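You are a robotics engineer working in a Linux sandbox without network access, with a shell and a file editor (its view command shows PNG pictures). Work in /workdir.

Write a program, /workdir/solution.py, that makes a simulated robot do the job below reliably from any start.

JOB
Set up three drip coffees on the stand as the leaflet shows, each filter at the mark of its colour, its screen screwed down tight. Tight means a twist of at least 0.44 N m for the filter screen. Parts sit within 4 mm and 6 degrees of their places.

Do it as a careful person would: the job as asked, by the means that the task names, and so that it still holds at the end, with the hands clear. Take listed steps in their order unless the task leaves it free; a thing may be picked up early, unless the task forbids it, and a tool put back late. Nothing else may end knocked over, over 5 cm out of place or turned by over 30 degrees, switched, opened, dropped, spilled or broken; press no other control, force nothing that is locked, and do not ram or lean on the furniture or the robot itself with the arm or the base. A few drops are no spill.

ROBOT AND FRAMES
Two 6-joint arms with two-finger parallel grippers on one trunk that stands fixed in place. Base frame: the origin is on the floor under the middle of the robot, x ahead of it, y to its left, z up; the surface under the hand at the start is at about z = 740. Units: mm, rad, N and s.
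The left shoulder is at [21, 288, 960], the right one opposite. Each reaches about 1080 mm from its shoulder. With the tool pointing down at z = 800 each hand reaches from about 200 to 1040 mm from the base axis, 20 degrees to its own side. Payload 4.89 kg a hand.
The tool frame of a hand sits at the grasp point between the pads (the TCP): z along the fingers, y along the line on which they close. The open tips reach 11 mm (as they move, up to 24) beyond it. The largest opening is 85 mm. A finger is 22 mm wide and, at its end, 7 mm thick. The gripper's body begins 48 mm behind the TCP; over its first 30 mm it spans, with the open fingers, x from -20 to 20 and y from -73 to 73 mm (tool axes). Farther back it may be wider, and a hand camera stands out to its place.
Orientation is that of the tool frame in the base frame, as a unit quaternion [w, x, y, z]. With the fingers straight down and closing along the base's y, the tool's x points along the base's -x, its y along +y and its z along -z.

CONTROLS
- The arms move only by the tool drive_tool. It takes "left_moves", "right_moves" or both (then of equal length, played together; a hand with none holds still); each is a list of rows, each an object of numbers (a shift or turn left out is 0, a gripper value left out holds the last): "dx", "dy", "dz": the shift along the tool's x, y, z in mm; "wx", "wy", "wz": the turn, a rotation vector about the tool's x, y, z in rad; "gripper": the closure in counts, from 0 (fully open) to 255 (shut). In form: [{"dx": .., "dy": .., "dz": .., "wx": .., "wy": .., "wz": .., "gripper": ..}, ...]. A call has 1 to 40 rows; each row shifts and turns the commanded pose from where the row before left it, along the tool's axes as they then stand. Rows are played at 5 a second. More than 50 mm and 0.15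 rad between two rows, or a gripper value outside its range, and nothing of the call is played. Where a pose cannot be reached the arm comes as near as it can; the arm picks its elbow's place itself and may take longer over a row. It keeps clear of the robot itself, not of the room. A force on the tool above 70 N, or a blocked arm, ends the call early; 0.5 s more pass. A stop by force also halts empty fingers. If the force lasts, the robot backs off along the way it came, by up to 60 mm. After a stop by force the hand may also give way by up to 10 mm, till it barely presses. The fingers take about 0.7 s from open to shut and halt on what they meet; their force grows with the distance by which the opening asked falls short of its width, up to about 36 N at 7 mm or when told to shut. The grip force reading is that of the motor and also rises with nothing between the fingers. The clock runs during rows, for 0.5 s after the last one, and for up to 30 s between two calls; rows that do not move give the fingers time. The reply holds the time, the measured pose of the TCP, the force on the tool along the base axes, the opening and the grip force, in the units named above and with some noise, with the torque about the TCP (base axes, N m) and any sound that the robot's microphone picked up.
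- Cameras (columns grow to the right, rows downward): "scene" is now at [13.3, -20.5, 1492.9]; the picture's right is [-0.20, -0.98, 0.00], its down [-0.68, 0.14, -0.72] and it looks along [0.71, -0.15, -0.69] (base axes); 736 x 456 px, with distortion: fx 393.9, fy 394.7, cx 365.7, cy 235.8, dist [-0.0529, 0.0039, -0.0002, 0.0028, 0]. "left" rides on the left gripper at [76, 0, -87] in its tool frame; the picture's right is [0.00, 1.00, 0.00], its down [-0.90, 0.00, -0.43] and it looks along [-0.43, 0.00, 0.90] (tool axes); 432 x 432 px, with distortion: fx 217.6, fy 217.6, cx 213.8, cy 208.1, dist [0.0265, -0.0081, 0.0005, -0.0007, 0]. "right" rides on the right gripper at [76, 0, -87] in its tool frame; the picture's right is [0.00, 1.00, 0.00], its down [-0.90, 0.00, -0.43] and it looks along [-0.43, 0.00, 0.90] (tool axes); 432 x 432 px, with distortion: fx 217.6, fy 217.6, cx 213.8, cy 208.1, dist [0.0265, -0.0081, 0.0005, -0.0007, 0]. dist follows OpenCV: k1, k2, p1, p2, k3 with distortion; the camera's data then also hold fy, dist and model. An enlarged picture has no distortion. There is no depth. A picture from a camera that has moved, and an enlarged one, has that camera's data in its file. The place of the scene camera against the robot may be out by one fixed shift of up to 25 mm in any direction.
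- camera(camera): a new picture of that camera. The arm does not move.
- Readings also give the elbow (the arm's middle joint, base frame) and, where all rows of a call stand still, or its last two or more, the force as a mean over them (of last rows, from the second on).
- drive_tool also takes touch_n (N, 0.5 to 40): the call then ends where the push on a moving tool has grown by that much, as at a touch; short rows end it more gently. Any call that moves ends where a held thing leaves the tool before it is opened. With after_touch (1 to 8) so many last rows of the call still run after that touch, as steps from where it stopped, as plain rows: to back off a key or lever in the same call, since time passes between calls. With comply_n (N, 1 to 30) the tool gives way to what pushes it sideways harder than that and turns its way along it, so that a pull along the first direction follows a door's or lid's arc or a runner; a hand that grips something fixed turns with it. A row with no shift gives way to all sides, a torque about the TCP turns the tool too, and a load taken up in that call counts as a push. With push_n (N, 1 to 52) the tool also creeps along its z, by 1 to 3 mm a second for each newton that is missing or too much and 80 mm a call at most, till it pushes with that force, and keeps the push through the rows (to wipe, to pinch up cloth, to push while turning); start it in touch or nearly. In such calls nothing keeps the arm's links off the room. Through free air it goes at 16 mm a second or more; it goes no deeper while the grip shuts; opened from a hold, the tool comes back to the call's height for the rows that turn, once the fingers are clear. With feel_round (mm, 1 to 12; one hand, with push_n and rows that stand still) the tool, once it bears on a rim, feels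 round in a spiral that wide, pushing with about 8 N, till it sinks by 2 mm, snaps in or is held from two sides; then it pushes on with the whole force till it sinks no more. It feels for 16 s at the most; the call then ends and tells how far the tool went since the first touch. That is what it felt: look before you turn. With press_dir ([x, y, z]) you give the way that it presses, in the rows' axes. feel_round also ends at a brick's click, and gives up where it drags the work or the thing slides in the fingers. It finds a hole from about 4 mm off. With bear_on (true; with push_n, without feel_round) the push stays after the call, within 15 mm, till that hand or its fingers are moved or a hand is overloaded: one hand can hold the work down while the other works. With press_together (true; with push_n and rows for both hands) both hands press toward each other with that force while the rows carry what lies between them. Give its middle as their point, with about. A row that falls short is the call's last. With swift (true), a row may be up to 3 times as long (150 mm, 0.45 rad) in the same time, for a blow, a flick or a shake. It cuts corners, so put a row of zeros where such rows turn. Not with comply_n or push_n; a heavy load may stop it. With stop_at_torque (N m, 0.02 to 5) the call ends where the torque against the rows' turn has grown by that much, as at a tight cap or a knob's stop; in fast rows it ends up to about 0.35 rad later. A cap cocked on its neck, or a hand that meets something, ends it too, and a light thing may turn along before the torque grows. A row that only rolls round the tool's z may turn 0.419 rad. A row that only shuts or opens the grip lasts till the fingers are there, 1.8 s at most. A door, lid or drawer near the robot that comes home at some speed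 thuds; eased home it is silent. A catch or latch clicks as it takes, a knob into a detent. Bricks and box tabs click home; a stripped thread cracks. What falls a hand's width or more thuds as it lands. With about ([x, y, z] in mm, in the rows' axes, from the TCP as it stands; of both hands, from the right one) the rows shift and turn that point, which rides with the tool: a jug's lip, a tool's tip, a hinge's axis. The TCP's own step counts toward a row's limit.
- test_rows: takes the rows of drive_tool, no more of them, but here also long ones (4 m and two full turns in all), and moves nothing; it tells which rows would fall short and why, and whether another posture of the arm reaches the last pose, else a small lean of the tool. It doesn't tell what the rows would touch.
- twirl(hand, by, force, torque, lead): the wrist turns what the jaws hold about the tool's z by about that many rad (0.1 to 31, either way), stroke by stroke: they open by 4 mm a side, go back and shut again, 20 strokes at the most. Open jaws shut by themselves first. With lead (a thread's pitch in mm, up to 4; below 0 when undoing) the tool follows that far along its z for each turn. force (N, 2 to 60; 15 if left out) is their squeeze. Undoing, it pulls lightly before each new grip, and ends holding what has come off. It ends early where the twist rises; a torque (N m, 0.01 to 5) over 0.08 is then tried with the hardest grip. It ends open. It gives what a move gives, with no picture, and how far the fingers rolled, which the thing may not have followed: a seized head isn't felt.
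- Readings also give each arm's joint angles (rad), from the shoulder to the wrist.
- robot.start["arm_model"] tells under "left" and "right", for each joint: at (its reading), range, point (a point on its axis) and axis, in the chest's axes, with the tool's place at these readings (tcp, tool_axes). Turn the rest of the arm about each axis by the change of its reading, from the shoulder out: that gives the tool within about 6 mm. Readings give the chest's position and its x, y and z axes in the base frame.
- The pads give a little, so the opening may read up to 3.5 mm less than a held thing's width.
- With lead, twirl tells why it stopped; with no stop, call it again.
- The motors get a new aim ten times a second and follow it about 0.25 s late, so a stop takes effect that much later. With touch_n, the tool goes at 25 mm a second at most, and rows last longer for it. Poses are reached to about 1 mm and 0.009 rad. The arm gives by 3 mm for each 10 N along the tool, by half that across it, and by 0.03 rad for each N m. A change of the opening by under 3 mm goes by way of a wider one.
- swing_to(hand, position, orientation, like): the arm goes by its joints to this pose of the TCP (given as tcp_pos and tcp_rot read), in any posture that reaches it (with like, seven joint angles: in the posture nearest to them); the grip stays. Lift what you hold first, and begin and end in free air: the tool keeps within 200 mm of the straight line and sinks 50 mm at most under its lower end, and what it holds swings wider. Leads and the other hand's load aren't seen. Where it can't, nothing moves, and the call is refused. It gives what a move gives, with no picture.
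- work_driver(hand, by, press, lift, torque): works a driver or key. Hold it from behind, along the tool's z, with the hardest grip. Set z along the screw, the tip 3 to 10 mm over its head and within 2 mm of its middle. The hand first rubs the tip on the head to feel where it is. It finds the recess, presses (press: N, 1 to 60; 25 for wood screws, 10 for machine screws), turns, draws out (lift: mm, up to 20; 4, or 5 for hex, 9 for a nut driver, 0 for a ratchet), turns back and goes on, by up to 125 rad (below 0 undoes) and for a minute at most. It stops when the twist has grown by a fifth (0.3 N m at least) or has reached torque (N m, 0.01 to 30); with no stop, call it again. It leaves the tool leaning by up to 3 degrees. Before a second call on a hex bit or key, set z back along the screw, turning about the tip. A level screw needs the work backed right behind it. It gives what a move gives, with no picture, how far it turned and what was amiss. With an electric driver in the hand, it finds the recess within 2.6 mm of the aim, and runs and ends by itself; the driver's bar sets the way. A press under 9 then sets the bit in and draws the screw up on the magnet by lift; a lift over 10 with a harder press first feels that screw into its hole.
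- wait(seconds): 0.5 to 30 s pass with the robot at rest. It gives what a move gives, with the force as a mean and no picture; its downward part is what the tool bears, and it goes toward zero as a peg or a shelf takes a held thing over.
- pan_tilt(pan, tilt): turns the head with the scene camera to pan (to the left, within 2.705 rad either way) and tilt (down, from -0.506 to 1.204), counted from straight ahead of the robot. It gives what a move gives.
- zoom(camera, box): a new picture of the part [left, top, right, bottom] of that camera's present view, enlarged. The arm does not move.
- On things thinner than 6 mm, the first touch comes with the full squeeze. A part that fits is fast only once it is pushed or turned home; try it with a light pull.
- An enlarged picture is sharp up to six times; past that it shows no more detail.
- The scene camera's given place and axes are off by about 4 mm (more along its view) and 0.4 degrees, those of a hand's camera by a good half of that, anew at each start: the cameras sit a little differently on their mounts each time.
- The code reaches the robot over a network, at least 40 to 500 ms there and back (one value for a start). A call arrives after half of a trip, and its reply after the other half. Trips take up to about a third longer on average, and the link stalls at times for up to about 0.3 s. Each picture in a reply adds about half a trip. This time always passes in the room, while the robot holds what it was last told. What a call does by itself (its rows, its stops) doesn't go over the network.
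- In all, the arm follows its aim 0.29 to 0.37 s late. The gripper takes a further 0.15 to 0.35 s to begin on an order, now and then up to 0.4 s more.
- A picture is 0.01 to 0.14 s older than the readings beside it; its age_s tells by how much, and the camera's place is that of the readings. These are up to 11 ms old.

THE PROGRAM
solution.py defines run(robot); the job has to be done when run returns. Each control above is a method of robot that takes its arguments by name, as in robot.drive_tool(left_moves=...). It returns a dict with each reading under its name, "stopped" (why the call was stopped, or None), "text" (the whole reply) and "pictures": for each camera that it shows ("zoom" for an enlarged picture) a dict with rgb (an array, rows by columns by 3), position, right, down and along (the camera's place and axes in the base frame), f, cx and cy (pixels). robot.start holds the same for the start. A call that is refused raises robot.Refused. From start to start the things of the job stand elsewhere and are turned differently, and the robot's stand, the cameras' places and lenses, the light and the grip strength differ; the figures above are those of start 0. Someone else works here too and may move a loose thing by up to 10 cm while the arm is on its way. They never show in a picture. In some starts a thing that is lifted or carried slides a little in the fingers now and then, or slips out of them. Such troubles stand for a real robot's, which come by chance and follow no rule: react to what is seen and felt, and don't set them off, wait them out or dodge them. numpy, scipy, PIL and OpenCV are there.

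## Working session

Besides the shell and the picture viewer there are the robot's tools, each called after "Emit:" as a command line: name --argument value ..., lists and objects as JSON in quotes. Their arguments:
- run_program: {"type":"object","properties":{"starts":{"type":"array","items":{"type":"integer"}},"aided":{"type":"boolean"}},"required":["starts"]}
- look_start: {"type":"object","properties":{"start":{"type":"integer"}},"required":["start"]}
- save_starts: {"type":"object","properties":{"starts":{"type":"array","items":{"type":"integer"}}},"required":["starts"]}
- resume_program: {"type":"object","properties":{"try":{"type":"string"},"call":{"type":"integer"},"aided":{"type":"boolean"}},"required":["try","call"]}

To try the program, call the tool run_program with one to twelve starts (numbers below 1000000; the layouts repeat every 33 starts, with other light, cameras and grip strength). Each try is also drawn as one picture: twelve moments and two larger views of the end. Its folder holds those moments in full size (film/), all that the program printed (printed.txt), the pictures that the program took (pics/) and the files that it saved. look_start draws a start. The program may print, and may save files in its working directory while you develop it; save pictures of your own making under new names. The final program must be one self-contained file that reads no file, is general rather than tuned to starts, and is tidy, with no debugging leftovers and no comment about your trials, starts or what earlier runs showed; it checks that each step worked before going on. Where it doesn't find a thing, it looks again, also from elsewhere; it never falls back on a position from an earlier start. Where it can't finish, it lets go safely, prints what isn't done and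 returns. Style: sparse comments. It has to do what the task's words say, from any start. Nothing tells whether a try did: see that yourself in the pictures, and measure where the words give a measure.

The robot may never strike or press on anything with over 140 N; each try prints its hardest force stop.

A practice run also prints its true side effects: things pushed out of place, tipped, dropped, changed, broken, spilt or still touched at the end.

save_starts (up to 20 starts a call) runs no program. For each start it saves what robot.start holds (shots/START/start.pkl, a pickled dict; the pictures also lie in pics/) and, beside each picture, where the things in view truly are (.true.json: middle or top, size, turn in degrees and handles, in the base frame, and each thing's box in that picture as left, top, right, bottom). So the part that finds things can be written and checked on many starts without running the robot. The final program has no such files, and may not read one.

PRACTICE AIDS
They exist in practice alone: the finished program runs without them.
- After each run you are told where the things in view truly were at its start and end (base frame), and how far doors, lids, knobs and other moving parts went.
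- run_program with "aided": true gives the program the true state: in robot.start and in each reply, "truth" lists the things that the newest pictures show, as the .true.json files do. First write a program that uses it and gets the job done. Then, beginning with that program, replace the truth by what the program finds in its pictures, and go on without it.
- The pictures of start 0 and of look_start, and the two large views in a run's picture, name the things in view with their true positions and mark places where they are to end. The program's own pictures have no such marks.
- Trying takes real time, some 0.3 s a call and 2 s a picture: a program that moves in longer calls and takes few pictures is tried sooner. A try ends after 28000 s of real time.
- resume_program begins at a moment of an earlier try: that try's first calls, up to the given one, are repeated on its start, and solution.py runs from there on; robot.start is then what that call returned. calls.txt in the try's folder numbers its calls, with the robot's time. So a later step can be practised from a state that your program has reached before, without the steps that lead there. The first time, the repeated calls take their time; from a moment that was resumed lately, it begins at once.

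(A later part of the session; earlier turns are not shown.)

Emit:
run_program --starts '[20,21,22,23,24,25,26,27,28,29,30,31]' --aided false

```text
start 20: the program ran to its end; ended at 1332 s after 683 calls; force stops 0; side effects: none; picture: runs/027_start20/film.png
truly, at the start (base frame, mm): coffee stand middle [875.0, -70.0, 752.0], turned -90.0 degrees; milk glass middle [1059.0, 358.0, 776.0], turned 19.0 degrees; red drip saucer middle [743.0, 175.0, 757.0], turned -137.0 degrees; red filter cup middle [870.0, -615.0, 765.0], turned 4.0 degrees; red filter lid middle [685.0, -249.0, 758.0], turned -154.0 degrees; milk glass middle [919.0, 282.0, 784.0], turned -166.0 degrees; gold drip saucer middle [709.0, -30.0, 749.0], turned 93.0 degrees; gold filter cup middle [961.0, -335.0, 773.0], turned 80.0 degrees; gold filter lid middle [784.0, -458.0, 766.0], turned -3.0 degrees; milk glass middle [971.0, 116.0, 784.0], turned 120.0 degrees; blue drip saucer middle [928.0, 438.0, 752.0], turned 130.0 degrees; blue filter cup middle [707.0, -541.0, 765.0], turned 92.0 degrees; blue filter lid middle [690.0, -140.0, 758.0], turned -131.0 degrees; filter screen middle [865.0, -280.0, 769.0], turned -90.0 degrees; filter screen middle [797.0, -378.0, 769.0], turned -118.0 degrees; filter screen middle [901.0, -427.0, 769.0], turned 36.0 degrees
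truly, at the end (base frame, mm): coffee stand middle [844.0, -69.0, 752.0], turned -90.0 degrees; milk glass middle [852.0, 25.0, 788.0], turned 47.0 degrees; red drip saucer middle [853.0, 25.0, 827.0], turned -151.0 degrees; red filter cup middle [853.0, 25.0, 852.0], turned 48.0 degrees; red filter lid middle [852.0, 26.0, 889.0], turned -138.0 degrees; milk glass middle [853.0, -163.0, 788.0], turned 162.0 degrees; gold drip saucer middle [853.0, -69.0, 827.0], turned 92.0 degrees; gold filter cup middle [852.0, -69.0, 852.0], turned 36.0 degrees; gold filter lid middle [852.0, -69.0, 889.0], turned 27.0 degrees; milk glass middle [853.0, -68.0, 788.0], turned 104.0 degrees; blue drip saucer middle [853.0, -164.0, 827.0], turned 83.0 degrees; blue filter cup middle [853.0, -164.0, 852.0], turned 122.0 degrees; blue filter lid middle [853.0, -164.0, 889.0], turned -132.0 degrees; filter screen middle [852.0, -69.0, 866.0], turned -75.0 degrees
Well 1 is set up, its screen tightened with 0.62 N m.
Well 2 is set up, its screen tightened with 0.62 N m.
Well 3 is set up, its screen tightened with 0.62 N m.

start 21: the program ran to its end; ended at 1397 s after 735 calls; force stops 0; side effects: none; picture: runs/027_start21/film.png
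truly, at the start (base frame, mm): coffee stand middle [825.0, -70.0, 752.0], turned -90.0 degrees; milk glass middle [664.0, 308.0, 780.0], turned 30.0 degrees; red drip saucer middle [946.0, 373.0, 756.0], turned 75.0 degrees; red filter cup middle [1009.0, -363.0, 765.0], turned -152.0 degrees; red filter lid middle [649.0, -442.0, 758.0], turned -80.0 degrees; milk glass middle [646.0, 206.0, 776.0], turned -95.0 degrees; gold drip saucer middle [810.0, 212.0, 757.0], turned 59.0 degrees; gold filter cup middle [938.0, -601.0, 765.0], turned 100.0 degrees; gold filter lid middle [647.0, -528.0, 758.0], turned 104.0 degrees; milk glass middle [956.0, 260.0, 781.0], turned 10.0 degrees; blue drip saucer middle [788.0, 332.0, 757.0], turned -168.0 degrees; blue filter cup middle [648.0, -266.0, 765.0], turned 162.0 degrees; blue filter lid middle [898.0, -269.0, 766.0], turned 10.0 degrees; filter screen middle [808.0, -292.0, 769.0], turned 20.0 degrees; filter screen middle [691.0, -366.0, 769.0], turned -25.0 degrees; filter screen middle [802.0, -477.0, 769.0], turned 131.0 degrees
truly, at the end (base frame, mm): coffee stand middle [825.0, -70.0, 752.0], turned -90.0 degrees; milk glass middle [833.0, -69.0, 788.0], turned 13.0 degrees; red drip saucer middle [834.0, 23.0, 827.0], turned 103.0 degrees; red filter cup middle [834.0, 24.0, 852.0], turned -124.0 degrees; red filter lid middle [835.0, 23.0, 889.0], turned -49.0 degrees; milk glass middle [834.0, 23.0, 788.0], turned -110.0 degrees; gold drip saucer middle [833.0, -70.0, 827.0], turned 43.0 degrees; gold filter cup middle [834.0, -71.0, 852.0], turned 131.0 degrees; gold filter lid middle [833.0, -70.0, 889.0], turned 149.0 degrees; milk glass middle [834.0, -163.0, 788.0], turned 2.0 degrees; blue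 drip saucer middle [834.0, -165.0, 827.0], turned 160.0 degrees; blue filter cup middle [833.0, -164.0, 852.0], turned 161.0 degrees; blue filter lid middle [833.0, -164.0, 889.0], turned 27.0 degrees; filter screen middle [833.0, -164.0, 866.0], turned 34.0 degrees; filter screen middle [834.0, 24.0, 866.0], turned 12.0 degrees
Trouble: stopped in row 8 (left hand): the held thing left the tool; the commanded pose is now the measured one
Well 1 is set up, its screen tightened with 0.62 N m.
Well 2 is set up, its screen tightened with 0.63 N m.
Well 3 is set up, its screen tightened with 0.61 N m.

start 22: the program ran to its end; ended at 1556 s after 762 calls; force stops 0; side effects: none; picture: runs/027_start22/film.png
truly, at the start (base frame, mm): coffee stand middle [825.0, -120.0, 752.0], turned -90.0 degrees; milk glass middle [650.0, 134.0, 776.0], turned 31.0 degrees; red drip saucer middle [833.0, 228.0, 757.0], turned -2.0 degrees; red filter cup middle [1080.0, -523.0, 765.0], turned 1.0 degrees; red filter lid middle [664.0, -223.0, 758.0], turned 91.0 degrees; milk glass middle [1019.0, 217.0, 776.0], turned -166.0 degrees; gold drip saucer middle [849.0, 80.0, 757.0], turned -94.0 degrees; gold filter cup middle [649.0, -345.0, 765.0], turned -147.0 degrees; gold filter lid middle [675.0, -566.0, 763.0], turned -24.0 degrees; milk glass middle [703.0, -25.0, 776.0], turned 104.0 degrees; blue drip saucer middle [751.0, 383.0, 752.0], turned 124.0 degrees; blue filter cup middle [933.0, -329.0, 773.0], turned -108.0 degrees; blue filter lid middle [668.0, -109.0, 758.0], turned 90.0 degrees; filter screen middle [832.0, -332.0, 769.0], turned -7.0 degrees; filter screen middle [835.0, -424.0, 769.0], turned -133.0 degrees; filter screen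 middle [787.0, -643.0, 761.0], turned 33.0 degrees
truly, at the end (base frame, mm): coffee stand middle [825.0, -119.0, 752.0], turned -90.0 degrees; milk glass middle [833.0, -118.0, 788.0], turned 14.0 degrees; red drip saucer middle [833.0, -25.0, 827.0], turned -17.0 degrees; red filter cup middle [834.0, -26.0, 852.0], turned 45.0 degrees; red filter lid middle [833.0, -26.0, 889.0], turned 90.0 degrees; milk glass middle [833.0, -212.0, 788.0], turned 164.0 degrees; gold drip saucer middle [834.0, -119.0, 827.0], turned -112.0 degrees; gold filter cup middle [834.0, -120.0, 852.0], turned -135.0 degrees; gold filter lid middle [833.0, -120.0, 889.0], turned 27.0 degrees; milk glass middle [833.0, -24.0, 788.0], turned 104.0 degrees; blue drip saucer middle [833.0, -213.0, 827.0], turned 78.0 degrees; blue filter cup middle [833.0, -214.0, 852.0], turned -93.0 degrees; blue filter lid middle [833.0, -214.0, 889.0], turned 90.0 degrees; filter screen middle [834.0, -120.0, 866.0], turned 6.0 degrees; filter screen middle [833.0, -214.0, 866.0], turned -110.0 degrees
Trouble: the fingers missed the red lid
Trouble: stopped in row 13 (right hand): the held thing left the tool; the commanded pose is now the measured one
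Well 1 is set up, its screen tightened with 0.58 N m.
Well 2 is set up, its screen tightened with 0.60 N m.
Well 3 is set up, its screen tightened with 0.62 N m.

start 23: the program ran to its end; ended at 1888 s after 895 calls; force stops 0; side effects: none; picture: runs/027_start23/film.png
truly, at the start (base frame, mm): coffee stand middle [825.0, -70.0, 752.0], turned -90.0 degrees; milk glass middle [674.0, 379.0, 781.0], turned 164.0 degrees; red drip saucer middle [765.0, 245.0, 757.0], turned -90.0 degrees; red filter cup middle [857.0, -476.0, 773.0], turned -129.0 degrees; red filter lid middle [751.0, -508.0, 766.0], turned -175.0 degrees; milk glass middle [858.0, 285.0, 784.0], turned 30.0 degrees; gold drip saucer middle [651.0, 92.0, 750.0], turned -151.0 degrees; gold filter cup middle [1068.0, -485.0, 765.0], turned -64.0 degrees; gold filter lid middle [729.0, -277.0, 766.0], turned -91.0 degrees; milk glass middle [906.0, 117.0, 784.0], turned 56.0 degrees; blue drip saucer middle [985.0, 280.0, 749.0], turned -89.0 degrees; blue filter cup middle [657.0, -304.0, 765.0], turned -98.0 degrees; blue filter lid middle [659.0, -62.0, 758.0], turned -174.0 degrees; filter screen middle [887.0, -280.0, 769.0], turned -100.0 degrees; filter screen middle [815.0, -385.0, 769.0], turned -90.0 degrees; filter screen middle [640.0, -422.0, 761.0], turned -175.0 degrees
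truly, at the end (base frame, mm): coffee stand middle [825.0, -70.0, 752.0], turned -90.0 degrees; milk glass middle [833.0, -163.0, 788.0], turned 134.0 degrees; red drip saucer middle [833.0, 25.0, 827.0], turned -111.0 degrees; red filter cup middle [833.0, 24.0, 852.0], turned -110.0 degrees; red filter lid middle [833.0, 24.0, 889.0], turned -144.0 degrees; milk glass middle [834.0, -70.0, 788.0], turned 14.0 degrees; gold drip saucer middle [834.0, -70.0, 827.0], turned 179.0 degrees; gold filter cup middle [835.0, -70.0, 852.0], turned -46.0 degrees; gold filter lid middle [834.0, -70.0, 889.0], turned -76.0 degrees; milk glass middle [833.0, 25.0, 788.0], turned 52.0 degrees; blue drip saucer middle [833.0, -163.0, 827.0], turned -120.0 degrees; blue filter cup middle [833.0, -163.0, 852.0], turned -85.0 degrees; blue filter lid middle [833.0, -164.0, 889.0], turned -177.0 degrees; filter screen middle [833.0, -163.0, 866.0], turned -87.0 degrees; filter screen middle [835.0, -70.0, 866.0], turned -46.0 degrees
Trouble: the fingers missed the red cup
Trouble: stopped in row 7 (right hand): the held thing left the tool; the commanded pose is now the measured one
Trouble: stopped in row 18 (right hand): the held thing left the tool; the commanded pose is now the measured one
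Well 1 is set up, its screen tightened with 0.57 N m.
Well 2 is set up, its screen tightened with 0.57 N m.
Well 3 is set up, its screen tightened with 0.59 N m.

start 24: the program ran to its end; ended at 1381 s after 732 calls; force stops 0; side effects: none; picture: runs/027_start24/film.png
truly, at the start (base frame, mm): coffee stand middle [795.0, -118.0, 752.0], turned -176.0 degrees; milk glass middle [1030.0, 266.0, 776.0], turned 145.0 degrees; red drip saucer middle [765.0, 145.0, 757.0], turned -90.0 degrees; red filter cup middle [751.0, -459.0, 773.0], turned -148.0 degrees; red filter lid middle [830.0, -602.0, 766.0], turned -10.0 degrees; milk glass middle [665.0, 64.0, 780.0], turned 43.0 degrees; gold drip saucer middle [814.0, 260.0, 757.0], turned 113.0 degrees; gold filter cup middle [921.0, -380.0, 773.0], turned -90.0 degrees; gold filter lid middle [946.0, -581.0, 766.0], turned -30.0 degrees; milk glass middle [989.0, 151.0, 776.0], turned -171.0 degrees; blue drip saucer middle [907.0, 38.0, 757.0], turned 29.0 degrees; blue filter cup middle [843.0, -258.0, 765.0], turned 57.0 degrees; blue filter lid middle [621.0, -435.0, 758.0], turned 35.0 degrees; filter screen middle [740.0, -355.0, 769.0], turned 171.0 degrees; filter screen middle [887.0, -488.0, 769.0], turned 41.0 degrees; filter screen middle [659.0, -536.0, 761.0], turned 101.0 degrees
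truly, at the end (base frame, mm): coffee stand middle [795.0, -118.0, 752.0], turned -176.0 degrees; milk glass middle [797.0, -125.0, 788.0], turned 127.0 degrees; red drip saucer middle [890.0, -117.0, 827.0], turned -112.0 degrees; red filter cup middle [890.0, -117.0, 852.0], turned -125.0 degrees; red filter lid middle [890.0, -117.0, 889.0], turned 19.0 degrees; milk glass middle [703.0, -131.0, 788.0], turned 26.0 degrees; gold drip saucer middle [796.0, -125.0, 827.0], turned 64.0 degrees; gold filter cup middle [796.0, -125.0, 852.0], turned 4.0 degrees; gold filter lid middle [796.0, -125.0, 889.0], turned -1.0 degrees; milk glass middle [890.0, -118.0, 788.0], turned 172.0 degrees; blue drip saucer middle [702.0, -131.0, 827.0], turned -47.0 degrees; blue filter cup middle [702.0, -132.0, 852.0], turned 72.0 degrees; blue filter lid middle [701.0, -131.0, 889.0], turned 65.0 degrees; filter screen middle [890.0, -117.0, 866.0], turned 180.0 degrees
Trouble: the gold cup is not where it was
Well 1 is set up, its screen tightened with 0.60 N m.
Well 2 is set up, its screen tightened with 0.60 N m.
Well 3 is set up, its screen tightened with 0.60 N m.

start 25: the program ran to its end; ended at 1303 s after 759 calls; force stops 0; side effects: none; picture: runs/027_start25/film.png
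truly, at the start (base frame, mm): coffee stand middle [825.0, -120.0, 752.0], turned -90.0 degrees; milk glass middle [1089.0, 251.0, 776.0], turned -80.0 degrees; red drip saucer middle [837.0, 277.0, 757.0], turned -18.0 degrees; red filter cup middle [918.0, -341.0, 773.0], turned -166.0 degrees; red filter lid middle [997.0, -616.0, 758.0], turned -34.0 degrees; milk glass middle [938.0, 204.0, 784.0], turned -61.0 degrees; gold drip saucer middle [698.0, -46.0, 749.0], turned -78.0 degrees; gold filter cup middle [641.0, -444.0, 765.0], turned -95.0 degrees; gold filter lid middle [740.0, -661.0, 758.0], turned 48.0 degrees; milk glass middle [707.0, -180.0, 776.0], turned -177.0 degrees; blue drip saucer middle [719.0, 306.0, 757.0], turned -60.0 degrees; blue filter cup middle [1013.0, -454.0, 765.0], turned -85.0 degrees; blue filter lid middle [902.0, -439.0, 766.0], turned -80.0 degrees; filter screen middle [795.0, -353.0, 769.0], turned 85.0 degrees; filter screen middle [815.0, -435.0, 769.0], turned -90.0 degrees; filter screen middle [647.0, -536.0, 761.0], turned -74.0 degrees
truly, at the end (base frame, mm): coffee stand middle [825.0, -120.0, 752.0], turned -90.0 degrees; milk glass middle [833.0, -119.0, 788.0], turned -97.0 degrees; red drip saucer middle [834.0, -25.0, 827.0], turned -39.0 degrees; red filter cup middle [834.0, -26.0, 852.0], turned -153.0 degrees; red filter lid middle [833.0, -26.0, 889.0], turned 11.0 degrees; milk glass middle [833.0, -213.0, 788.0], turned -97.0 degrees; gold drip saucer middle [833.0, -120.0, 827.0], turned -96.0 degrees; gold filter cup middle [833.0, -121.0, 852.0], turned -68.0 degrees; gold filter lid middle [833.0, -120.0, 889.0], turned 96.0 degrees; milk glass middle [833.0, -24.0, 788.0], turned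 -163.0 degrees; blue drip saucer middle [833.0, -214.0, 827.0], turned -75.0 degrees; blue filter cup middle [833.0, -214.0, 852.0], turned -65.0 degrees; blue filter lid middle [833.0, -214.0, 889.0], turned -70.0 degrees; filter screen middle [833.0, -121.0, 866.0], turned 97.0 degrees; filter screen middle [833.0, -214.0, 866.0], turned -68.0 degrees
Trouble: stopped in row 9 (right hand): the held thing left the tool; the commanded pose is now the measured one
Well 1 is set up, its screen tightened with 0.61 N m.
Well 2 is set up, its screen tightened with 0.60 N m.
Well 3 is set up, its screen tightened with 0.60 N m.

start 26: the program ran to its end; ended at 1427 s after 702 calls; force stops 0; side effects: none; picture: runs/027_start26/film.png
truly, at the start (base frame, mm): coffee stand middle [873.0, -48.0, 752.0], turned 156.0 degrees; milk glass middle [974.0, 379.0, 784.0], turned -160.0 degrees; red drip saucer middle [1068.0, 261.0, 749.0], turned 36.0 degrees; red filter cup middle [1093.0, -530.0, 765.0], turned -109.0 degrees; red filter lid middle [722.0, -203.0, 761.0], turned 93.0 degrees; milk glass middle [756.0, 472.0, 776.0], turned 156.0 degrees; gold drip saucer middle [800.0, 130.0, 757.0], turned 114.0 degrees; gold filter cup middle [865.0, -369.0, 773.0], turned -27.0 degrees; gold filter lid middle [1080.0, -350.0, 758.0], turned -108.0 degrees; milk glass middle [698.0, 184.0, 776.0], turned -5.0 degrees; blue drip saucer middle [836.0, 297.0, 757.0], turned 153.0 degrees; blue filter cup middle [703.0, -382.0, 765.0], turned -68.0 degrees; blue filter lid middle [784.0, -474.0, 766.0], turned 166.0 degrees; filter screen middle [865.0, -280.0, 769.0], turned -90.0 degrees; filter screen middle [928.0, -467.0, 769.0], turned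 -102.0 degrees; filter screen middle [865.0, -490.0, 769.0], turned -90.0 degrees
truly, at the end (base frame, mm): coffee stand middle [783.0, -67.0, 752.0], turned 120.0 degrees; milk glass middle [731.0, 11.0, 788.0], turned 167.0 degrees; red drip saucer middle [824.0, -153.0, 827.0], turned -12.0 degrees; red filter cup middle [824.0, -152.0, 852.0], turned -81.0 degrees; red filter lid middle [823.0, -153.0, 889.0], turned 94.0 degrees; milk glass middle [824.0, -152.0, 788.0], turned 109.0 degrees; gold drip saucer middle [776.0, -71.0, 827.0], turned 98.0 degrees; gold filter cup middle [776.0, -71.0, 852.0], turned 3.0 degrees; gold filter lid middle [776.0, -71.0, 889.0], turned -78.0 degrees; milk glass middle [777.0, -70.0, 788.0], turned -17.0 degrees; blue drip saucer middle [731.0, 10.0, 827.0], turned 137.0 degrees; blue filter cup middle [732.0, 10.0, 852.0], turned -45.0 degrees; blue filter lid middle [732.0, 10.0, 889.0], turned -149.0 degrees; filter screen middle [776.0, -71.0, 866.0], turned -75.0 degrees; filter screen middle [732.0, 10.0, 866.0], turned -72.0 degrees
Well 1 is set up, its screen tightened with 0.63 N m.
Well 2 is set up, its screen tightened with 0.62 N m.
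Well 3 is set up, its screen tightened with 0.61 N m.

start 27: the program ran to its end; ended at 1187 s after 737 calls; force stops 0; side effects: none; picture: runs/027_start27/film.png
truly, at the start (base frame, mm): coffee stand middle [825.0, -120.0, 752.0], turned -90.0 degrees; milk glass middle [988.0, 196.0, 776.0], turned 25.0 degrees; red drip saucer middle [638.0, 211.0, 749.0], turned -157.0 degrees; red filter cup middle [938.0, -541.0, 773.0], turned -89.0 degrees; red filter lid middle [703.0, -308.0, 766.0], turned -107.0 degrees; milk glass middle [763.0, 418.0, 776.0], turned 13.0 degrees; gold drip saucer middle [686.0, 5.0, 752.0], turned -100.0 degrees; gold filter cup middle [995.0, -412.0, 765.0], turned -40.0 degrees; gold filter lid middle [709.0, -388.0, 766.0], turned -1.0 degrees; milk glass middle [897.0, 190.0, 784.0], turned -168.0 degrees; blue drip saucer middle [801.0, 178.0, 757.0], turned -177.0 degrees; blue filter cup middle [907.0, -639.0, 765.0], turned -124.0 degrees; blue filter lid middle [690.0, -124.0, 758.0], turned 44.0 degrees; filter screen middle [878.0, -301.0, 769.0], turned -74.0 degrees; filter screen middle [817.0, -386.0, 769.0], turned 125.0 degrees; filter screen middle [667.0, -578.0, 765.0], turned -111.0 degrees
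truly, at the end (base frame, mm): coffee stand middle [825.0, -120.0, 752.0], turned -90.0 degrees; milk glass middle [833.0, -25.0, 788.0], turned 9.0 degrees; red drip saucer middle [833.0, -25.0, 827.0], turned -175.0 degrees; red filter cup middle [833.0, -26.0, 852.0], turned -62.0 degrees; red filter lid middle [832.0, -26.0, 889.0], turned -91.0 degrees; milk glass middle [834.0, -213.0, 788.0], turned -32.0 degrees; gold drip saucer middle [833.0, -120.0, 827.0], turned -117.0 degrees; gold filter cup middle [833.0, -121.0, 852.0], turned -12.0 degrees; gold filter lid middle [834.0, -121.0, 889.0], turned 14.0 degrees; milk glass middle [833.0, -119.0, 788.0], turned 175.0 degrees; blue drip saucer middle [833.0, -214.0, 827.0], turned 167.0 degrees; blue filter cup middle [834.0, -215.0, 852.0], turned -94.0 degrees; blue filter lid middle [833.0, -215.0, 889.0], turned 45.0 degrees; filter screen middle [834.0, -215.0, 866.0], turned -60.0 degrees; filter screen middle [833.0, -121.0, 866.0], turned 145.0 degrees
Well 1 is set up, its screen tightened with 0.61 N m.
Well 2 is set up, its screen tightened with 0.58 N m.
Well 3 is set up, its screen tightened with 0.59 N m.

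start 28: the program ran to its end; ended at 1332 s after 731 calls; force stops 0; side effects: none; picture: runs/027_start28/film.png
truly, at the start (base frame, mm): coffee stand middle [825.0, -170.0, 752.0], turned -90.0 degrees; milk glass middle [925.0, 268.0, 784.0], turned -52.0 degrees; red drip saucer middle [881.0, 136.0, 757.0], turned 113.0 degrees; red filter cup middle [781.0, -583.0, 773.0], turned -166.0 degrees; red filter lid middle [646.0, -328.0, 758.0], turned -15.0 degrees; milk glass middle [666.0, -24.0, 776.0], turned 132.0 degrees; gold drip saucer middle [736.0, 113.0, 757.0], turned -58.0 degrees; gold filter cup middle [649.0, -453.0, 765.0], turned 127.0 degrees; gold filter lid middle [642.0, -627.0, 758.0], turned -95.0 degrees; milk glass middle [710.0, -198.0, 776.0], turned -103.0 degrees; blue drip saucer middle [746.0, 226.0, 757.0], turned 5.0 degrees; blue filter cup middle [1086.0, -481.0, 765.0], turned -103.0 degrees; blue filter lid middle [930.0, -566.0, 766.0], turned 11.0 degrees; filter screen middle [826.0, -361.0, 769.0], turned 111.0 degrees; filter screen middle [834.0, -467.0, 769.0], turned 179.0 degrees; filter screen middle [780.0, -700.0, 761.0], turned 35.0 degrees
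truly, at the end (base frame, mm): coffee stand middle [816.0, -169.0, 752.0], turned -90.0 degrees; milk glass middle [824.0, -262.0, 788.0], turned -114.0 degrees; red drip saucer middle [824.0, -75.0, 827.0], turned 97.0 degrees; red filter cup middle [823.0, -76.0, 852.0], turned -122.0 degrees; red filter lid middle [823.0, -76.0, 889.0], turned 0.0 degrees; milk glass middle [824.0, -168.0, 788.0], turned 115.0 degrees; gold drip saucer middle [824.0, -169.0, 827.0], turned -73.0 degrees; gold filter cup middle [824.0, -169.0, 852.0], turned 155.0 degrees; gold filter lid middle [825.0, -169.0, 889.0], turned -50.0 degrees; milk glass middle [824.0, -74.0, 788.0], turned -104.0 degrees; blue drip saucer middle [823.0, -263.0, 827.0], turned -26.0 degrees; blue filter cup middle [823.0, -264.0, 852.0], turned -88.0 degrees; blue filter lid middle [824.0, -263.0, 889.0], turned 28.0 degrees; filter screen middle [823.0, -264.0, 866.0], turned 126.0 degrees
Well 1 is set up, its screen tightened with 0.62 N m.
Well 2 is set up, its screen tightened with 0.62 N m.
Well 3 is set up, its screen tightened with 0.57 N m.

start 29: the program ran to its end; ended at 1421 s after 738 calls; force stops 0; side effects: none; picture: runs/027_start29/film.png
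truly, at the start (base frame, mm): coffee stand middle [875.0, -70.0, 752.0], turned -90.0 degrees; milk glass middle [963.0, 324.0, 784.0], turned -31.0 degrees; red drip saucer middle [815.0, 245.0, 757.0], turned -90.0 degrees; red filter cup middle [780.0, -599.0, 765.0], turned -151.0 degrees; red filter lid middle [744.0, -159.0, 758.0], turned -142.0 degrees; milk glass middle [820.0, 139.0, 784.0], turned 11.0 degrees; gold drip saucer middle [723.0, 137.0, 754.0], turned 179.0 degrees; gold filter cup middle [666.0, -279.0, 765.0], turned -28.0 degrees; gold filter lid middle [949.0, -600.0, 758.0], turned 132.0 degrees; milk glass middle [701.0, 255.0, 776.0], turned 22.0 degrees; blue drip saucer middle [1076.0, 395.0, 749.0], turned 145.0 degrees; blue filter cup middle [967.0, -371.0, 773.0], turned 33.0 degrees; blue filter lid middle [735.0, 18.0, 758.0], turned -63.0 degrees; filter screen middle [928.0, -274.0, 769.0], turned -84.0 degrees; filter screen middle [731.0, -376.0, 767.0], turned 39.0 degrees; filter screen middle [874.0, -459.0, 769.0], turned 113.0 degrees
truly, at the end (base frame, mm): coffee stand middle [846.0, -69.0, 752.0], turned -90.0 degrees; milk glass middle [854.0, -162.0, 788.0], turned -62.0 degrees; red drip saucer middle [853.0, 24.0, 827.0], turned -105.0 degrees; red filter cup middle [854.0, 24.0, 852.0], turned -106.0 degrees; red filter lid middle [854.0, 24.0, 889.0], turned -142.0 degrees; milk glass middle [854.0, 23.0, 788.0], turned 11.0 degrees; gold drip saucer middle [854.0, -69.0, 827.0], turned 131.0 degrees; gold filter cup middle [854.0, -69.0, 852.0], turned -16.0 degrees; gold filter lid middle [853.0, -69.0, 889.0], turned 163.0 degrees; milk glass middle [853.0, -69.0, 788.0], turned 6.0 degrees;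 blue drip saucer middle [854.0, -163.0, 827.0], turned 132.0 degrees; blue filter cup middle [854.0, -163.0, 852.0], turned 51.0 degrees; blue filter lid middle [854.0, -163.0, 889.0], turned -78.0 degrees; filter screen middle [854.0, -163.0, 866.0], turned -69.0 degrees; filter screen middle [854.0, 24.0, 866.0], turned 74.0 degrees
Trouble: a saucer is missing
Well 1 is set up, its screen tightened with 0.66 N m.
Well 2 is set up, its screen tightened with 0.61 N m.
Well 3 is set up, its screen tightened with 0.68 N m.

start 30: the program ran to its end; ended at 427 s after 159 calls; force stops 0; side effects: none; picture: runs/027_start30/film.png
truly, at the start (base frame, mm): coffee stand middle [825.0, -70.0, 752.0], turned -90.0 degrees; milk glass middle [889.0, 318.0, 784.0], turned -44.0 degrees; red drip saucer middle [744.0, 236.0, 757.0], turned -60.0 degrees; red filter cup middle [852.0, -480.0, 773.0], turned 165.0 degrees; red filter lid middle [685.0, -100.0, 758.0], turned -65.0 degrees; gold drip saucer middle [665.0, 106.0, 751.0], turned -116.0 degrees; gold filter cup middle [901.0, -280.0, 773.0], turned -90.0 degrees; gold filter lid middle [636.0, -522.0, 758.0], turned -50.0 degrees; milk glass middle [682.0, -4.0, 776.0], turned -46.0 degrees; blue drip saucer middle [738.0, 434.0, 752.0], turned 1.0 degrees; blue filter cup middle [1010.0, -366.0, 765.0], turned -137.0 degrees; blue filter lid middle [760.0, -403.0, 766.0], turned -57.0 degrees; filter screen middle [819.0, -314.0, 769.0], turned -179.0 degrees; filter screen middle [846.0, -395.0, 769.0], turned -131.0 degrees; filter screen middle [754.0, -506.0, 769.0], turned -4.0 degrees; bamboo board middle [815.0, 245.0, 746.0], turned -90.0 degrees
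truly, at the end (base frame, mm): coffee stand middle [825.0, -70.0, 752.0], turned -90.0 degrees; milk glass middle [833.0, -163.0, 788.0], turned -89.0 degrees; red drip saucer middle [744.0, 236.0, 757.0], turned -60.0 degrees; red filter cup middle [852.0, -480.0, 773.0], turned 165.0 degrees; red filter lid middle [685.0, -100.0, 758.0], turned -65.0 degrees; milk glass middle [1160.0, 187.0, 776.0], turned 169.0 degrees; gold drip saucer middle [665.0, 106.0, 751.0], turned -116.0 degrees; gold filter cup middle [901.0, -280.0, 773.0], turned -90.0 degrees; gold filter lid middle [636.0, -522.0, 758.0], turned -50.0 degrees; milk glass middle [833.0, 24.0, 788.0], turned -47.0 degrees; blue drip saucer middle [738.0, 434.0, 752.0], turned 1.0 degrees; blue filter cup middle [1010.0, -366.0, 765.0], turned -137.0 degrees; blue filter lid middle [760.0, -403.0, 766.0], turned -57.0 degrees; filter screen middle [819.0, -314.0, 769.0], turned -179.0 degrees; filter screen middle [846.0, -395.0, 769.0], turned -131.0 degrees; filter screen middle [754.0, -506.0, 769.0], turned -4.0 degrees
Trouble: there is no room or reach to move the glass
Trouble: there is no room or reach to move the glass
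Trouble: there is no room or reach to move the glass
Trouble: there is no room or reach to move the glass
Trouble: there is no room or reach to move the glass
Trouble: there is no room or reach to move the glass
Trouble: there is no room or reach to move the glass
Giving up.
Not done at well 1: saucer, cup, screen, lid, screwing the screen tight
Not done at well 2: glass, saucer, cup, screen, lid, screwing the screen tight
Not done at well 3: saucer, cup, screen, lid, screwing the screen tight

start 31: the program ran to its end; ended at 1452 s after 731 calls; force stops 0; side effects: none; picture: runs/027_start31/film.png
truly, at the start (base frame, mm): coffee stand middle [825.0, -70.0, 752.0], turned -90.0 degrees; milk glass middle [1012.0, 255.0, 776.0], turned -137.0 degrees; red drip saucer middle [765.0, 245.0, 757.0], turned -90.0 degrees; red filter cup middle [759.0, -597.0, 765.0], turned 117.0 degrees; red filter lid middle [906.0, -406.0, 766.0], turned -86.0 degrees; milk glass middle [859.0, 477.0, 776.0], turned 14.0 degrees; gold drip saucer middle [751.0, 362.0, 757.0], turned 17.0 degrees; gold filter cup middle [685.0, -116.0, 765.0], turned 129.0 degrees; gold filter lid middle [647.0, -334.0, 758.0], turned 61.0 degrees; milk glass middle [836.0, 137.0, 784.0], turned -15.0 degrees; blue drip saucer middle [687.0, -10.0, 749.0], turned -93.0 degrees; blue filter cup middle [881.0, -578.0, 765.0], turned 112.0 degrees; blue filter lid middle [736.0, -498.0, 766.0], turned -97.0 degrees; filter screen middle [811.0, -253.0, 769.0], turned 19.0 degrees; filter screen middle [821.0, -352.0, 769.0], turned -1.0 degrees; filter screen middle [898.0, -496.0, 769.0], turned -40.0 degrees
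truly, at the end (base frame, mm): coffee stand middle [825.0, -70.0, 752.0], turned -90.0 degrees; milk glass middle [833.0, 25.0, 788.0], turned -152.0 degrees; red drip saucer middle [833.0, 24.0, 827.0], turned -29.0 degrees; red filter cup middle [833.0, 23.0, 852.0], turned 164.0 degrees; red filter lid middle [833.0, 24.0, 889.0], turned -55.0 degrees; milk glass middle [834.0, -163.0, 788.0], turned -36.0 degrees; gold drip saucer middle [833.0, -69.0, 827.0], turned 17.0 degrees; gold filter cup middle [833.0, -70.0, 852.0], turned 130.0 degrees; gold filter lid middle [832.0, -70.0, 889.0], turned 76.0 degrees; milk glass middle [834.0, -69.0, 788.0], turned -30.0 degrees; blue drip saucer middle [836.0, -163.0, 827.0], turned -119.0 degrees; blue filter cup middle [837.0, -163.0, 852.0], turned 135.0 degrees; blue filter lid middle [836.0, -163.0, 889.0], turned -68.0 degrees; filter screen middle [837.0, -163.0, 866.0], turned 10.0 degrees; filter screen middle [833.0, 23.0, 866.0], turned 37.0 degrees
Well 1 is set up, its screen tightened with 0.58 N m.
Well 2 is set up, its screen tightened with 0.60 N m.
Well 3 is set up, its screen tightened with 0.59 N m.
```

```bash
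cd /workdir && ls && md5sum solution.py cand_027.py && wc -l src/*.py && ls -d */ | head -80; ls tries 2>/dev/null | tail -20
```

```text
build.sh
cand_027.py
dev
dump.py
good_024.py
mont.py
pics
run025.py
runs
shots
solution.py
src
src_023
src_024
src_025
src_026
src_027
start0
stats.py
eccc4a6dbc82227f61a90a74e8274022  solution.py
eccc4a6dbc82227f61a90a74e8274022  cand_027.py
   88 src/a_geom.py
  158 src/b_shapes.py
  272 src/c_vision.py
  414 src/d_arm.py
  195 src/e_plan.py
  702 src/f_job.py
 1829 total
dev/
pics/
runs/
shots/
src/
src_023/
src_024/
src_025/
src_026/
src_027/
start0/
```

```bash
cd /workdir && ls runs | tail -30; ls runs/027_start30 runs/027_start30/pics | head -80; cat runs/027_start30/printed.txt
```

```text
025_start40
025_start43
025_start5
025_start6
025_start8
025_start9
026_start34
026_start36
026_start37
026_start38
026_start39
026_start41
026_start45
026_start47
026_start48
026_start50
026_start51
026_start52
027_start20
027_start21
027_start22
027_start23
027_start24
027_start25
027_start26
027_start27
027_start28
027_start29
027_start30
027_start31
runs/027_start30:
calls.txt
film
film.png
pics
printed.txt
solution.py

runs/027_start30/pics:
000_left.json
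000_left.png
000_right.json
000_right.png
000_scene.json
000_scene.png
005_zoom.json
005_zoom.png
006_zoom.json
006_zoom.png
007_zoom.json
007_zoom.png
008_zoom.json
008_zoom.png
011_zoom.json
011_zoom.png
013_zoom.json
013_zoom.png
016_zoom.json
016_zoom.png
020_zoom.json
020_zoom.png
024_zoom.json
024_zoom.png
027_zoom.json
027_zoom.png
029_zoom.json
029_zoom.png
032_zoom.json
032_zoom.png
037_zoom.json
037_zoom.png
039_zoom.json
039_zoom.png
047_zoom.json
047_zoom.png
048_zoom.json
048_zoom.png
050_zoom.json
050_zoom.png
075_zoom.json
075_zoom.png
080_zoom.json
080_zoom.png
081_zoom.json
081_zoom.png
088_zoom.json
088_zoom.png
089_zoom.json
089_zoom.png
092_zoom.json
092_zoom.png
102_zoom.json
102_zoom.png
105_zoom.json
105_zoom.png
113_zoom.json
113_zoom.png
114_zoom.json
114_zoom.png
115_zoom.json
115_zoom.png
116_zoom.json
116_zoom.png
120_zoom.json
120_zoom.png
123_zoom.json
123_zoom.png
127_zoom.json
127_zoom.png
128_zoom.json
Trouble: there is no room or reach to move the glass
Trouble: there is no room or reach to move the glass
Trouble: there is no room or reach to move the glass
Trouble: there is no room or reach to move the glass
Trouble: there is no room or reach to move the glass
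Trouble: there is no room or reach to move the glass
Trouble: there is no room or reach to move the glass
Giving up.
Not done at well 1: saucer, cup, screen, lid, screwing the screen tight
Not done at well 2: glass, saucer, cup, screen, lid, screwing the screen tight
Not done at well 3: saucer, cup, screen, lid, screwing the screen tight
```

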